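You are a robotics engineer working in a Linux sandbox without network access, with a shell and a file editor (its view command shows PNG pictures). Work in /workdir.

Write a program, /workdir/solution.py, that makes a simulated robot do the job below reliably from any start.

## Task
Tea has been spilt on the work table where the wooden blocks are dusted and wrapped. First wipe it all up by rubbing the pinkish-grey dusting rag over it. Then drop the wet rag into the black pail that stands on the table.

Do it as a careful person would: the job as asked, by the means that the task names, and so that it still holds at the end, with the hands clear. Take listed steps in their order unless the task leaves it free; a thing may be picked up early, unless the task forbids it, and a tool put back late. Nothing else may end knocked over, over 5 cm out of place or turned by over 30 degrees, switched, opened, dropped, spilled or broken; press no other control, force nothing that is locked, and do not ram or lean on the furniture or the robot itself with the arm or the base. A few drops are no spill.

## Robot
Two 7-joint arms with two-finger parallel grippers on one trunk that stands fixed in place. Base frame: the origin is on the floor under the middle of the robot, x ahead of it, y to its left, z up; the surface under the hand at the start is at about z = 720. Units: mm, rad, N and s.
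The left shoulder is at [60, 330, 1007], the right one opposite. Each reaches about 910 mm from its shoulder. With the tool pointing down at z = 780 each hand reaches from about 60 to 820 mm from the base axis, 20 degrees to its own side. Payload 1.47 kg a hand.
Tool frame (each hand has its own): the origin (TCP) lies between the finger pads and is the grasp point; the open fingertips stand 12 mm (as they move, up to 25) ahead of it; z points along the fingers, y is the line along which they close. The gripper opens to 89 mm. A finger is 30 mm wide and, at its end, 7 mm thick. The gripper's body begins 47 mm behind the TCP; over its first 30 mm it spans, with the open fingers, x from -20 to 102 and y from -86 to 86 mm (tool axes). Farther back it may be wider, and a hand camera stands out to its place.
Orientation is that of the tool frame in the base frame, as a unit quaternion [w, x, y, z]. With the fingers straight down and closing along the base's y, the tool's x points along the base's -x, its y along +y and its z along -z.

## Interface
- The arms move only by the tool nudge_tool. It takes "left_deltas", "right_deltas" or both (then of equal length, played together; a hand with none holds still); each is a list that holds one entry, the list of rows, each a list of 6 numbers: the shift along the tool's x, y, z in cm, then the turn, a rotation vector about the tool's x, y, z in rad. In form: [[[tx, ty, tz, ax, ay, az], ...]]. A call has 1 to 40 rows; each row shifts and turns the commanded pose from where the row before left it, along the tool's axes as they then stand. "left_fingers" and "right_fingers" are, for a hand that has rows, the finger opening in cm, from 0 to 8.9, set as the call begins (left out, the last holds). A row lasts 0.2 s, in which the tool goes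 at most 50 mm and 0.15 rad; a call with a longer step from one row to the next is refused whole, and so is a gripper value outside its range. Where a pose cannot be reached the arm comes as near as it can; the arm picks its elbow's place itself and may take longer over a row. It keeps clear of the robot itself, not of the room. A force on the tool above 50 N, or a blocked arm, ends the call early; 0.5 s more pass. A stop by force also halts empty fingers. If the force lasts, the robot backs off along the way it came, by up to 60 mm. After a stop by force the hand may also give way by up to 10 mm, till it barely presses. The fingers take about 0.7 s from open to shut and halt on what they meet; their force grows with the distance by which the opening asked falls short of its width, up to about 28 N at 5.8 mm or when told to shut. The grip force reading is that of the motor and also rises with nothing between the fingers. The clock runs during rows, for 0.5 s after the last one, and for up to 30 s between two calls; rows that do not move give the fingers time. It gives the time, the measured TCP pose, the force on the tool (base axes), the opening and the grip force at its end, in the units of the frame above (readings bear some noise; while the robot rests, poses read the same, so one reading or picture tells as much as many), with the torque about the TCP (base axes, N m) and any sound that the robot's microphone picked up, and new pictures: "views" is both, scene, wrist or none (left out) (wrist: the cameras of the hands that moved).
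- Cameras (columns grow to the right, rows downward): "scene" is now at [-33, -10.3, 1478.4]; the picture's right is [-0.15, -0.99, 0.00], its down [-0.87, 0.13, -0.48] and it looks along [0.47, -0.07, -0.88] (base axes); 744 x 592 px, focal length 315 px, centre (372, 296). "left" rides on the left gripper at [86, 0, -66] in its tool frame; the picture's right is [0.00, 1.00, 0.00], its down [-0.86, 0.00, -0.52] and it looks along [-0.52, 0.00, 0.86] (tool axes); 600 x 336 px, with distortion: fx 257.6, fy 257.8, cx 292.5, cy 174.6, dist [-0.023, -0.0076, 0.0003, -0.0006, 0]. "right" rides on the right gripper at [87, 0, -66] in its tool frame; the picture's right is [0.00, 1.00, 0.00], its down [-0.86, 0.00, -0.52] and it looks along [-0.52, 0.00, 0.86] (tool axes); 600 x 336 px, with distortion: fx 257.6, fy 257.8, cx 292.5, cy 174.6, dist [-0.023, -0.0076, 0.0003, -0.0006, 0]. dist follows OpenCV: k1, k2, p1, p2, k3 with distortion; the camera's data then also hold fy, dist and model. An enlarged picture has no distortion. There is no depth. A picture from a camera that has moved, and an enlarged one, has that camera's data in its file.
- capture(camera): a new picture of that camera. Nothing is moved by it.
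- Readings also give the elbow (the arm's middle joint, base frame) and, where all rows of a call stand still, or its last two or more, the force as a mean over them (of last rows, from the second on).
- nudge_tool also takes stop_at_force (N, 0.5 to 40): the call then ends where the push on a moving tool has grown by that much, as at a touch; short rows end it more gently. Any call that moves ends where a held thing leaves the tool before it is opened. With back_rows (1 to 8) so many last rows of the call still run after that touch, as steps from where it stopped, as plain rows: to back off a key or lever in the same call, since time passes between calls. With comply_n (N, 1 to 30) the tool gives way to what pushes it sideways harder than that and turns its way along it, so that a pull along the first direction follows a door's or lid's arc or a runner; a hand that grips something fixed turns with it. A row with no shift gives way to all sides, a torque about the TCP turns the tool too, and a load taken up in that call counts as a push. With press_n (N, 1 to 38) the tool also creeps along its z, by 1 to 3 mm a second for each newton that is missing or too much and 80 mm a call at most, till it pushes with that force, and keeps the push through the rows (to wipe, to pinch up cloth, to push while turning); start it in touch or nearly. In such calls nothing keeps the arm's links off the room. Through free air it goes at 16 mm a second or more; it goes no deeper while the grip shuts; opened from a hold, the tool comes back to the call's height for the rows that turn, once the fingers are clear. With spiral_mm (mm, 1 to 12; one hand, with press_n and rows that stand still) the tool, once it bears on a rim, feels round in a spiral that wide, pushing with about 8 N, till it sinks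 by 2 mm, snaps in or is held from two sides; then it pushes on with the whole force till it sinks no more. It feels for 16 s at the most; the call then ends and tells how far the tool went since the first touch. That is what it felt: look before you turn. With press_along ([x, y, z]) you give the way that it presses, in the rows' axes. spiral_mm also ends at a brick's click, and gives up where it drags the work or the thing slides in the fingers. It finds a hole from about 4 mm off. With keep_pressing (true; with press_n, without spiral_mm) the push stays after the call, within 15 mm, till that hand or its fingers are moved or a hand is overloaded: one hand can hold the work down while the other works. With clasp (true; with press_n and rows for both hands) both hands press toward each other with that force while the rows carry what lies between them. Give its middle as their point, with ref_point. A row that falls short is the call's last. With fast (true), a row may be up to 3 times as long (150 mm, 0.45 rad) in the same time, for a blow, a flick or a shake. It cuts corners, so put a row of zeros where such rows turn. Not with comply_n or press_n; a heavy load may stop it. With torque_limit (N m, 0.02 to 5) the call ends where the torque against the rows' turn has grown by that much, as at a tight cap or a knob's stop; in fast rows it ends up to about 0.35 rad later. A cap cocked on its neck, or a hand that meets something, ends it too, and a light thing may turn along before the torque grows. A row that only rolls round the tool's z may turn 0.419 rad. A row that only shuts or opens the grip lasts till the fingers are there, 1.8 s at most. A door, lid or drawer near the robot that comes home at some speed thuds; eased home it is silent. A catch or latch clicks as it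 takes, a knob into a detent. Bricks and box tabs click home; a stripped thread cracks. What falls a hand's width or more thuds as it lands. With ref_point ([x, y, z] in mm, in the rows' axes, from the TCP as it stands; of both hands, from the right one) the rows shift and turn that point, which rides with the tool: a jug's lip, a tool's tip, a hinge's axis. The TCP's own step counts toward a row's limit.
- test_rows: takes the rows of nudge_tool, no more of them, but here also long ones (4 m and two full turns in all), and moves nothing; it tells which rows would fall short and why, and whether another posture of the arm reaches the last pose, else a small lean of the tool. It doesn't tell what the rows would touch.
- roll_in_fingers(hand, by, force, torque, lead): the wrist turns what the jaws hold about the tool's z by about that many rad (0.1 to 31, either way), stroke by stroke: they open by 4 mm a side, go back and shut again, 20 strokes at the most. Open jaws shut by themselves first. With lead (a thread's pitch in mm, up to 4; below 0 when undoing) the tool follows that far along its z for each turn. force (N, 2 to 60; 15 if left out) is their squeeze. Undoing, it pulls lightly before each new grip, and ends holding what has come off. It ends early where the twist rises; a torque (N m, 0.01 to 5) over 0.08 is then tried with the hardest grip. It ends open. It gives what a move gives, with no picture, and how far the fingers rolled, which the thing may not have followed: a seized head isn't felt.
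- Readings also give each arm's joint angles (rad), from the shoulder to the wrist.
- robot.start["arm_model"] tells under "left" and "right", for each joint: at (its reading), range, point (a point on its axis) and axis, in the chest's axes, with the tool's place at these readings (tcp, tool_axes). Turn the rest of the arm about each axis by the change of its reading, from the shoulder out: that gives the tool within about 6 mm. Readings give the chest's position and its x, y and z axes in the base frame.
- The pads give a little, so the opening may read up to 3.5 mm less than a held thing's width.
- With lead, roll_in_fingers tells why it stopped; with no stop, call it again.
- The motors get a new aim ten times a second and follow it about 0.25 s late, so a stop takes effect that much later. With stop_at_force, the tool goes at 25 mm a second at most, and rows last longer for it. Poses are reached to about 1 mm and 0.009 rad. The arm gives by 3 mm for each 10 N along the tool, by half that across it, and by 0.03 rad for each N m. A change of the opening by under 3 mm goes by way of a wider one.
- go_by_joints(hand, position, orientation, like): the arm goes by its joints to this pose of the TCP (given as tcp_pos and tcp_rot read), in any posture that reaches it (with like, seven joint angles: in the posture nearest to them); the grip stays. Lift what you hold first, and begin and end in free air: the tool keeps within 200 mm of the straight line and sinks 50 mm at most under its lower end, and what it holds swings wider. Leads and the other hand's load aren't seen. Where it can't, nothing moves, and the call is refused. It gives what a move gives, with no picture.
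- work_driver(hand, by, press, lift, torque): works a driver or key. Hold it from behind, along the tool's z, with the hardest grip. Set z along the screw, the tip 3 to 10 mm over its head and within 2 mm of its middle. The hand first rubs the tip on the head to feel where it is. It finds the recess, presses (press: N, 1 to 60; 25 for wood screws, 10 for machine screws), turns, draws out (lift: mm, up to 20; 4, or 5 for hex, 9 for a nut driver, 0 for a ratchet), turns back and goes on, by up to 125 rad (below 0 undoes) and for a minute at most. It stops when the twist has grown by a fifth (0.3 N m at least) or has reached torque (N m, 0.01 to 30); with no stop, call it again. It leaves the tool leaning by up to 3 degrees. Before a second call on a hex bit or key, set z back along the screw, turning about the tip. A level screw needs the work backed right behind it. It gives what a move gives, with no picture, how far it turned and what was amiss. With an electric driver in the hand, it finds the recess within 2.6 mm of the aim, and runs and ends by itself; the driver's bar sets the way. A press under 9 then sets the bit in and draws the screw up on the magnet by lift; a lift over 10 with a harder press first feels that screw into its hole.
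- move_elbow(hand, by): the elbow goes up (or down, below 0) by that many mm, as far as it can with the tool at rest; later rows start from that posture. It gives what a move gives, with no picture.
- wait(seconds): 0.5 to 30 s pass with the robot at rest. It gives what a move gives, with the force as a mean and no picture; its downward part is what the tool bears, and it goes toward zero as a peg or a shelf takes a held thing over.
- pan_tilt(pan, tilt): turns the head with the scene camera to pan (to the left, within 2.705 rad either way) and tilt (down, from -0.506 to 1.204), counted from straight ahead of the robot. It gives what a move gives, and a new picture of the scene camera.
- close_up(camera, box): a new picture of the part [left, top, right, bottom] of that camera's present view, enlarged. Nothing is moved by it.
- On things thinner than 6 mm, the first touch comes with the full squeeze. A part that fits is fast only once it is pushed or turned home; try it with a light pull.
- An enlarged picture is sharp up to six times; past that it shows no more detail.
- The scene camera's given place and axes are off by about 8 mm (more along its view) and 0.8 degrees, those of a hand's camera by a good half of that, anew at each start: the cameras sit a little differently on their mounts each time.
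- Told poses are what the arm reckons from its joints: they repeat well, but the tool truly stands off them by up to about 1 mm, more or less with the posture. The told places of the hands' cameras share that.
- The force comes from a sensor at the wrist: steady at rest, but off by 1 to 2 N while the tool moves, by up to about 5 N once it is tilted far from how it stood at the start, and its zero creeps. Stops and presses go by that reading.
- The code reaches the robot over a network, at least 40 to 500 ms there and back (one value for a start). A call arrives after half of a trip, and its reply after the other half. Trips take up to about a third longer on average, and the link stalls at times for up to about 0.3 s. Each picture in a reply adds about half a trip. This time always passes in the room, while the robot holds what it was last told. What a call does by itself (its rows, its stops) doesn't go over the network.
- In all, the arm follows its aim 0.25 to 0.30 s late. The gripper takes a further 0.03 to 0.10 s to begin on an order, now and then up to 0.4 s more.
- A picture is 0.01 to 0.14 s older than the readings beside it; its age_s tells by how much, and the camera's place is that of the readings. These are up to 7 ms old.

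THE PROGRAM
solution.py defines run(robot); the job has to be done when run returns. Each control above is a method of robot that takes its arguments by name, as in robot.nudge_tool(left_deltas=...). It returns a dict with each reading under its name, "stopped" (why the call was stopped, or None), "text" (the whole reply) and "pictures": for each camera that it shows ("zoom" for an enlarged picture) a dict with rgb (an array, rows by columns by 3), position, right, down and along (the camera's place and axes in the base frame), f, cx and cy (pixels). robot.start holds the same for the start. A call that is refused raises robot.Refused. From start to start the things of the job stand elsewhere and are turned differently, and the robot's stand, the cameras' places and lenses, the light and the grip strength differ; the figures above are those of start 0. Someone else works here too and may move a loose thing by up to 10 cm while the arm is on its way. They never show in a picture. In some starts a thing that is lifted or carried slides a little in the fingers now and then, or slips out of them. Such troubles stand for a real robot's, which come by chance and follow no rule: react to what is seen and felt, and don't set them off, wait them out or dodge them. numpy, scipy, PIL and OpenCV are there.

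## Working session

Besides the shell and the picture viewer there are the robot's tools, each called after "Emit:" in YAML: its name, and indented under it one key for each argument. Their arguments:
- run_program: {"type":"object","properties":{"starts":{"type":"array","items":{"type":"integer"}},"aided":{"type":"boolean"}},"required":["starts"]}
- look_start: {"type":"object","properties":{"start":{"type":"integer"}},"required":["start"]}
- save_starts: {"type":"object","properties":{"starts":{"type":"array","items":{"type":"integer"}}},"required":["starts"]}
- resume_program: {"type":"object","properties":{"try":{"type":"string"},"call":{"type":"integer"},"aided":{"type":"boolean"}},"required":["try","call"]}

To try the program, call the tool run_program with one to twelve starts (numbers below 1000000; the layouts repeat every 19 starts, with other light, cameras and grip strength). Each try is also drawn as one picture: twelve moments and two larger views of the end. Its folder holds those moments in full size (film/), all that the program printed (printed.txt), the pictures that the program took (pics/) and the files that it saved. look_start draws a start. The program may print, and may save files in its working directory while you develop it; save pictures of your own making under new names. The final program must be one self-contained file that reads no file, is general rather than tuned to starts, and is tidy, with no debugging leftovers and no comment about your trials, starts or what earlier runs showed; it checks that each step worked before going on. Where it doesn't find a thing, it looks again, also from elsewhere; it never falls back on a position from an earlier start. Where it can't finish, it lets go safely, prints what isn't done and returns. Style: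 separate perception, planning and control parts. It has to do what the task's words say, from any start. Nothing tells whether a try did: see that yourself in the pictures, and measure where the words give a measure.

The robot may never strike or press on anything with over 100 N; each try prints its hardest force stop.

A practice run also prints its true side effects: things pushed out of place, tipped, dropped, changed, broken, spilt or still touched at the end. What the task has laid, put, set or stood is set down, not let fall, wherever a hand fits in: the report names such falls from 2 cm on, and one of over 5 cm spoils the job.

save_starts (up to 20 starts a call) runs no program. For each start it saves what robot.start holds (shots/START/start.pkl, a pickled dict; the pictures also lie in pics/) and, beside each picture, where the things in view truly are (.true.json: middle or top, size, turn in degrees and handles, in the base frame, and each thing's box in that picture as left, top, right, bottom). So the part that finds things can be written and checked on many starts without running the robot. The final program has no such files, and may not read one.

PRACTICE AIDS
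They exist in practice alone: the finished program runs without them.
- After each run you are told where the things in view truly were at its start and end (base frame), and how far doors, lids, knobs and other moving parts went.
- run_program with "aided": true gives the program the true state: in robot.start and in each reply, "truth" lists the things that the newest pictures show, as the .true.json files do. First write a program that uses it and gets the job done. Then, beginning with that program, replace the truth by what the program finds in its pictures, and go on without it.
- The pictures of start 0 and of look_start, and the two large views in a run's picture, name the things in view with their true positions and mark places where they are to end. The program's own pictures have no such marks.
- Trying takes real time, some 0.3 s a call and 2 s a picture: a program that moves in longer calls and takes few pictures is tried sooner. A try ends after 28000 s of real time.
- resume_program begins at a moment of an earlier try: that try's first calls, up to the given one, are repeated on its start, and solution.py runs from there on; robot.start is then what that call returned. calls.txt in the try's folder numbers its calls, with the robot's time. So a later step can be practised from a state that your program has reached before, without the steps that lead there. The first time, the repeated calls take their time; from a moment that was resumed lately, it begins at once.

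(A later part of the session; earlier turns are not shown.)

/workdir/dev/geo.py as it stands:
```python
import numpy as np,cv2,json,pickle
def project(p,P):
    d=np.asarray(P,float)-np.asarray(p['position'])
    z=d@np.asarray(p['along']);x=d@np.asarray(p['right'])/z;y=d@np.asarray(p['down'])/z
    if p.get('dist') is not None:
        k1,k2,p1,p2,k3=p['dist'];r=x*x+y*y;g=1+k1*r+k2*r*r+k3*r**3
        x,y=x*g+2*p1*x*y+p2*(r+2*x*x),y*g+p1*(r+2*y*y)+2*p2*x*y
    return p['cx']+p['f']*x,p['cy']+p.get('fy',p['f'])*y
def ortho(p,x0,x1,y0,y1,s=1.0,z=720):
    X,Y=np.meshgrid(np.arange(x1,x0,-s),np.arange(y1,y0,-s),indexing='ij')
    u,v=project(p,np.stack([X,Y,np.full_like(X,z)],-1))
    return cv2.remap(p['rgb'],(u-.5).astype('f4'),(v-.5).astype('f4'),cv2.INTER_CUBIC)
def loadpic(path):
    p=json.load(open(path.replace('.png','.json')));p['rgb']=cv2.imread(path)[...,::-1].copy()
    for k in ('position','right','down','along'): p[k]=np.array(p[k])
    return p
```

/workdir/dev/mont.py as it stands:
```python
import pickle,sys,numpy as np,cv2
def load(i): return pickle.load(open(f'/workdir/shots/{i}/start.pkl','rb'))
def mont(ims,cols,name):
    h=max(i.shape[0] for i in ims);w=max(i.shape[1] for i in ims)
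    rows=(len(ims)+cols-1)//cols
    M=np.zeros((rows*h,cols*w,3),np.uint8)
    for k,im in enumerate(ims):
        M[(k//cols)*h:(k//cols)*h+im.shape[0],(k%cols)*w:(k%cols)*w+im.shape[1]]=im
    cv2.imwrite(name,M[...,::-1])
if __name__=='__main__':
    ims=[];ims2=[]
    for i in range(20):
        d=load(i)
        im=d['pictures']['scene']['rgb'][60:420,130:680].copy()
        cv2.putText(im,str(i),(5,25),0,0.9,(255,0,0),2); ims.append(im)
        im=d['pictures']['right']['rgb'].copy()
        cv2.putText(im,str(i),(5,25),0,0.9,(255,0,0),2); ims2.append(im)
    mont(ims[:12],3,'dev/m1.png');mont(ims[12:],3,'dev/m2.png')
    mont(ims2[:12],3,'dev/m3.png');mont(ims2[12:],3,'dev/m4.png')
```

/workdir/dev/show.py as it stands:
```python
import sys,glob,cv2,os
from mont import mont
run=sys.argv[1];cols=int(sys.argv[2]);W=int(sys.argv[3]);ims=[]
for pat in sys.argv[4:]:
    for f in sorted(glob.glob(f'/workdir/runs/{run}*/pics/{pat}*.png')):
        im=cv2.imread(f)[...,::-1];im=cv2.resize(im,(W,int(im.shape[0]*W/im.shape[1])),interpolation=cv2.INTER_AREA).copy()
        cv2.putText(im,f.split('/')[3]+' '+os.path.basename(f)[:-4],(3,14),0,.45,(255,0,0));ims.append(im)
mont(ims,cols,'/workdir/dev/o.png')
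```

```bash
cd /workdir/dev; cat > strip.py <<'E'
import sys,glob,re
from geo import *;from mont import mont
rows=[]
for d in sorted(glob.glob(f'/workdir/runs/{sys.argv[1]}_*')):
    l=open(d+'/log.txt').readline();V=l.split()[0];sp=[float(x) for x in re.findall(r'-?\d+\.?\d*',l[len(V):])]
    ims=[]
    for f in sorted(glob.glob(d+'/pics/*_right.png'))[2:]:
        p=loadpic(f)
        if p['position'][2]<950: continue
        im=ortho(p,sp[0]-150,sp[0]+130,sp[1]-140,sp[1]+140,1.5);cv2.putText(im,V,(2,12),0,.45,(255,0,0));ims.append(im)
    rows.append(ims)
n=max(map(len,rows));mont(sum([r+[r[0]*0]*(n-len(r)) for r in rows],[]),n,'o.png')
E
python3 strip.py 005
```

```text
(no output)
```

View /workdir/dev/o.png

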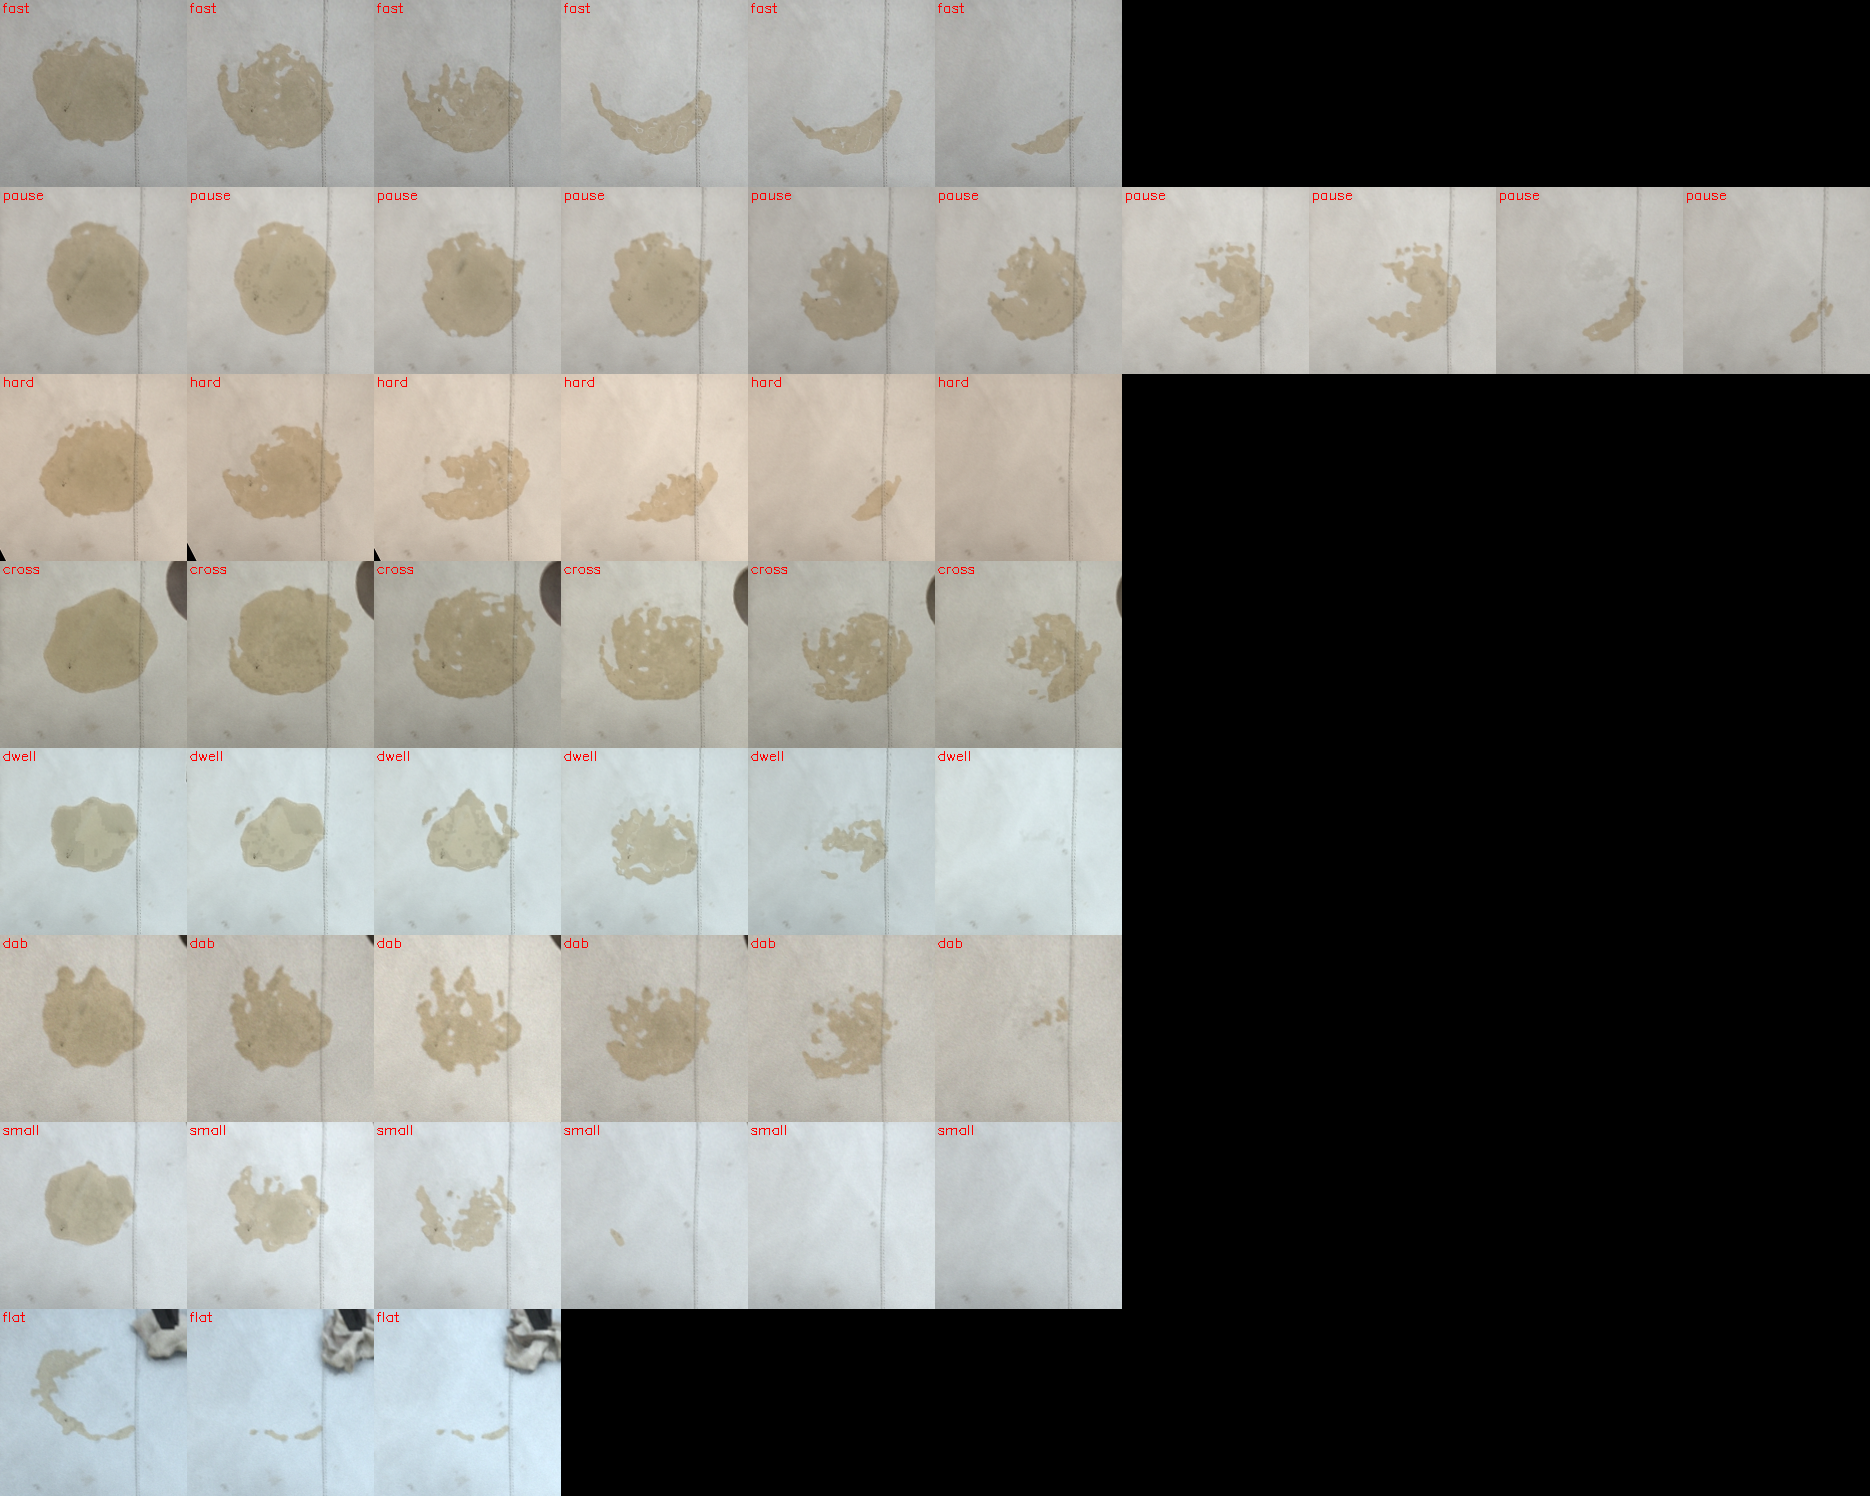

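```bash
cd /workdir; head -12 runs/005_start8/log.txt | cut -c1-90; python3 dev/show.py 005_start8 4 450 '00[1-9]_right' '0[1-9]?_right'; for s in 1 3 5 11 15 17 6; do echo $s $(awk '{for(i=1;i<=NF;i++) if($i=="w") printf "%s ",$(i+1)}' runs/005_start$s/log.txt | cut -c1-150); done
```

```text
flat [ 610. -130.  720.]
t 4.1 [673.6, -293.4, 900.6] F [-0.2, 0.0, 0.4] w 88.8 0.1 
t 6.3 [673.0, -294.1, 758.9] F [-0.2, -0.2, 0.4] w 50.0 0.1 
t 7.9 [674.5, -293.8, 747.1] F [-0.4, -0.4, 2.1] w 50.0 0.4 stopped in row 5 (right hand):
t 16.3 [622.8, -82.9, 746.1] F [2.4, -0.9, 5.5] w 50.4 1.2 
t 24.7 [605.8, -139.9, 744.7] F [-4.1, 0.3, 8.3] w 50.8 0.7 
t 33.1 [579.5, -103.9, 745.1] F [-2.1, -2.8, 6.7] w 50.8 1.5 
t 41.5 [651.2, -106.2, 745.2] F [0.8, -3.2, 6.4] w 50.8 1.8 
t 49.9 [593.9, -113.3, 743.8] F [1.6, 1.0, 3.8] w 50.8 0.6 
t 56.1 [673.2, -289.8, 744.0] F [-2.4, 3.0, 5.2] w 50.8 1.6 
t 58.6 [549.3, -350.6, 987.2] F [0.0, -0.2, -0.3] w 50.0 0.0 
t 60.9 [675.8, -294.6, 765.0] F [-0.2, 0.2, 0.5] w 50.0 0.2 
1 88.7 69.9 69.9 6.8 6.8 6.8 6.8 6.8 6.8 6.8 6.5 6.5 6.5 6.8 6.5 6.8 6.5 6.5 6.5 6.5 6.5 6.5 6.5 6.5 6.5 6.5 6.5 6.5 6.5 6.5 6.5 6.5 6.5 6.5 6.5 6.5 6.5
3 88.9 70.0 70.0 7.3 6.4 6.4 6.4 6.4 6.4 6.4 6.4 6.4 6.4 6.4 6.4 6.4 6.4 6.4 6.4 6.4 6.4 6.4 6.4 6.4 6.4 6.4 6.4 6.4 6.4 6.4 6.4 6.4 6.4 6.4 6.4 6.4 6.4
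5 88.8 70.0 70.0 6.0 5.2 5.2 5.2 5.2 5.2 5.2 5.2 5.2 5.2 5.2 5.2 5.2 5.2 5.2 5.2 5.2 5.2 5.2 5.2 5.2 5.2 5.2 5.2 5.2 5.2 5.2 5.2 5.2 5.2 5.2 5.2 5.2 5.2
11 88.8 70.0 70.0 5.2 5.2 5.2 5.2 5.2 5.2 5.2 5.2 5.2 5.2 5.2 5.2 5.2 5.2 5.2 5.2 5.2 5.2 5.2 5.2 5.2 5.2 5.2 5.2 5.2 5.2 5.2 5.2 5.2 5.2 5.2 5.2 5.2 5.2
15 88.8 69.9 69.9 6.3 5.9 5.9 5.9 5.9 5.9 5.9 5.9 5.9 5.9 5.9 5.9 5.9 5.5 5.5 5.5 5.5 5.5 5.5 5.5 5.5 5.5 5.5 5.5 5.5 5.5 5.5 5.5 5.5 5.5 5.5 5.5 5.5 5.5
17 88.9 88.9 86.3 5.3 4.9 4.9 4.9 4.9 4.9 4.9 4.9 4.9 4.9 4.9 4.9 4.9 4.9 4.9 4.9 4.9 4.9 4.9 4.9 4.9 4.9 4.9 4.9 4.9 4.9 4.9 4.9 4.9 4.9 4.9 4.9 4.9 4.9
6 88.8 70.0 70.0 5.5 5.5 5.5 5.5 5.5 5.5 5.5 5.5 5.5 5.5 5.5 5.5 5.5 5.5 5.5 5.5 5.5 5.5 5.5 5.5 5.5 5.5 5.5 5.5 5.5 5.5 5.5 5.5 5.5 5.5 5.5 5.5 5.5 5.5
```

View /workdir/dev/o.png

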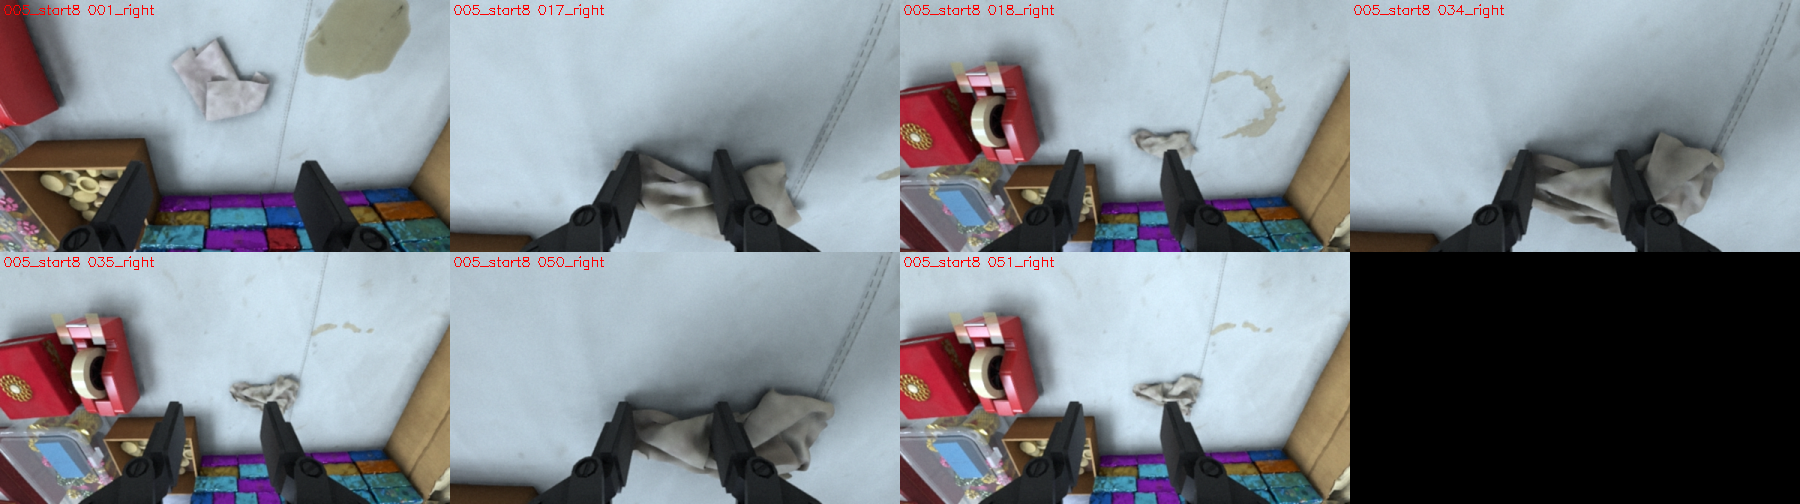

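Emit:
save_starts:
  starts: [20,21,22,23,24,25,26,27,28,29,30,31,32,33,34,35,36,37,38,39]

```text
shots/20: start.pkl, pics/000_scene.true.json, pics/000_right.true.json, pics/000_left.true.json
shots/21: start.pkl, pics/000_scene.true.json, pics/000_right.true.json, pics/000_left.true.json
shots/22: start.pkl, pics/000_scene.true.json, pics/000_right.true.json, pics/000_left.true.json
shots/23: start.pkl, pics/000_scene.true.json, pics/000_right.true.json, pics/000_left.true.json
shots/24: start.pkl, pics/000_scene.true.json, pics/000_right.true.json, pics/000_left.true.json
shots/25: start.pkl, pics/000_scene.true.json, pics/000_right.true.json, pics/000_left.true.json
shots/26: start.pkl, pics/000_scene.true.json, pics/000_right.true.json, pics/000_left.true.json
shots/27: start.pkl, pics/000_scene.true.json, pics/000_right.true.json, pics/000_left.true.json
shots/28: start.pkl, pics/000_scene.true.json, pics/000_right.true.json, pics/000_left.true.json
shots/29: start.pkl, pics/000_scene.true.json, pics/000_right.true.json, pics/000_left.true.json
shots/30: start.pkl, pics/000_scene.true.json, pics/000_right.true.json, pics/000_left.true.json
shots/31: start.pkl, pics/000_scene.true.json, pics/000_right.true.json, pics/000_left.true.json
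shots/32: start.pkl, pics/000_scene.true.json, pics/000_right.true.json, pics/000_left.true.json
shots/33: start.pkl, pics/000_scene.true.json, pics/000_right.true.json, pics/000_left.true.json
shots/34: start.pkl, pics/000_scene.true.json, pics/000_right.true.json, pics/000_left.true.json
shots/35: start.pkl, pics/000_scene.true.json, pics/000_right.true.json, pics/000_left.true.json
shots/36: start.pkl, pics/000_scene.true.json, pics/000_right.true.json, pics/000_left.true.json
shots/37: start.pkl, pics/000_scene.true.json, pics/000_right.true.json, pics/000_left.true.json
shots/38: start.pkl, pics/000_scene.true.json, pics/000_right.true.json, pics/000_left.true.json
shots/39: start.pkl, pics/000_scene.true.json, pics/000_right.true.json, pics/000_left.true.json
```

```bash
cd /workdir/dev; cat > stats.py <<'E'
from geo import *;from mont import *
import glob
def feat(im):
    l=np.log(cv2.GaussianBlur(im.astype('f4'),(0,0),1)+4)
    return np.stack([l.mean(-1),l[...,0]-l[...,1],l[...,1]-l[...,2]],-1)
def at(p,c,r): return feat(ortho(p,c[0]-r,c[0]+r,c[1]-r,c[1]+r,2.)).reshape(-1,3)
np.set_printoptions(precision=3,suppress=True,linewidth=200)
R=[];T=[];B=[]
for i in range(40):
    p=load(i)['pictures']['right'];t=json.load(open(f'/workdir/shots/{i}/pics/000_scene.true.json'))['things'][0]['centre'];t=np.array(t)
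    tb=at(p,t+[-130,40,0],40);m=np.median(tb,0)
    R.append(np.median(at(p,t,20),0)-m);T.append(np.median(at(p,t+[-64,164,0],25),0)-m);B.append(np.r_[m,tb.std(0)])
for n,A in (('rag',R),('tea',T),('table',B)): print(n,np.min(A,0),np.median(A,0),np.max(A,0))
ims=[]
for f in ['/workdir/shots/5/pics/000_right.png','/workdir/runs/005_start8/pics/018_right.png',sorted(glob.glob('/workdir/runs/005_start5/pics/*_right.png'))[-1],sorted(glob.glob('/workdir/runs/005_start3/pics/*_right.png'))[-2]]:
    p=loadpic(f) if 'shots' not in f else load(5)['pictures']['right'];F=feat(p['rgb']);m=np.median(F[40:120,200:400].reshape(-1,3),0);F-=m
    ims+=[p['rgb']]+[cv2.applyColorMap(np.clip((F[...,k]+.05)/.25*255,0,255).astype('u1'),cv2.COLORMAP_TURBO)[...,::-1] for k in (1,2)]
mont(ims,3,'o.png')
E
python3 stats.py
```

```text
rag [-0.262  0.071  0.022] [-0.202  0.077  0.027] [-0.127  0.082  0.033]
tea [-0.39   0.07   0.197] [-0.36   0.078  0.224] [-0.315  0.086  0.235]
table [ 5.133 -0.102 -0.052  0.006  0.002  0.002] [ 5.264 -0.008  0.032  0.01   0.003  0.003] [5.448 0.062 0.079 0.016 0.006 0.006]
```

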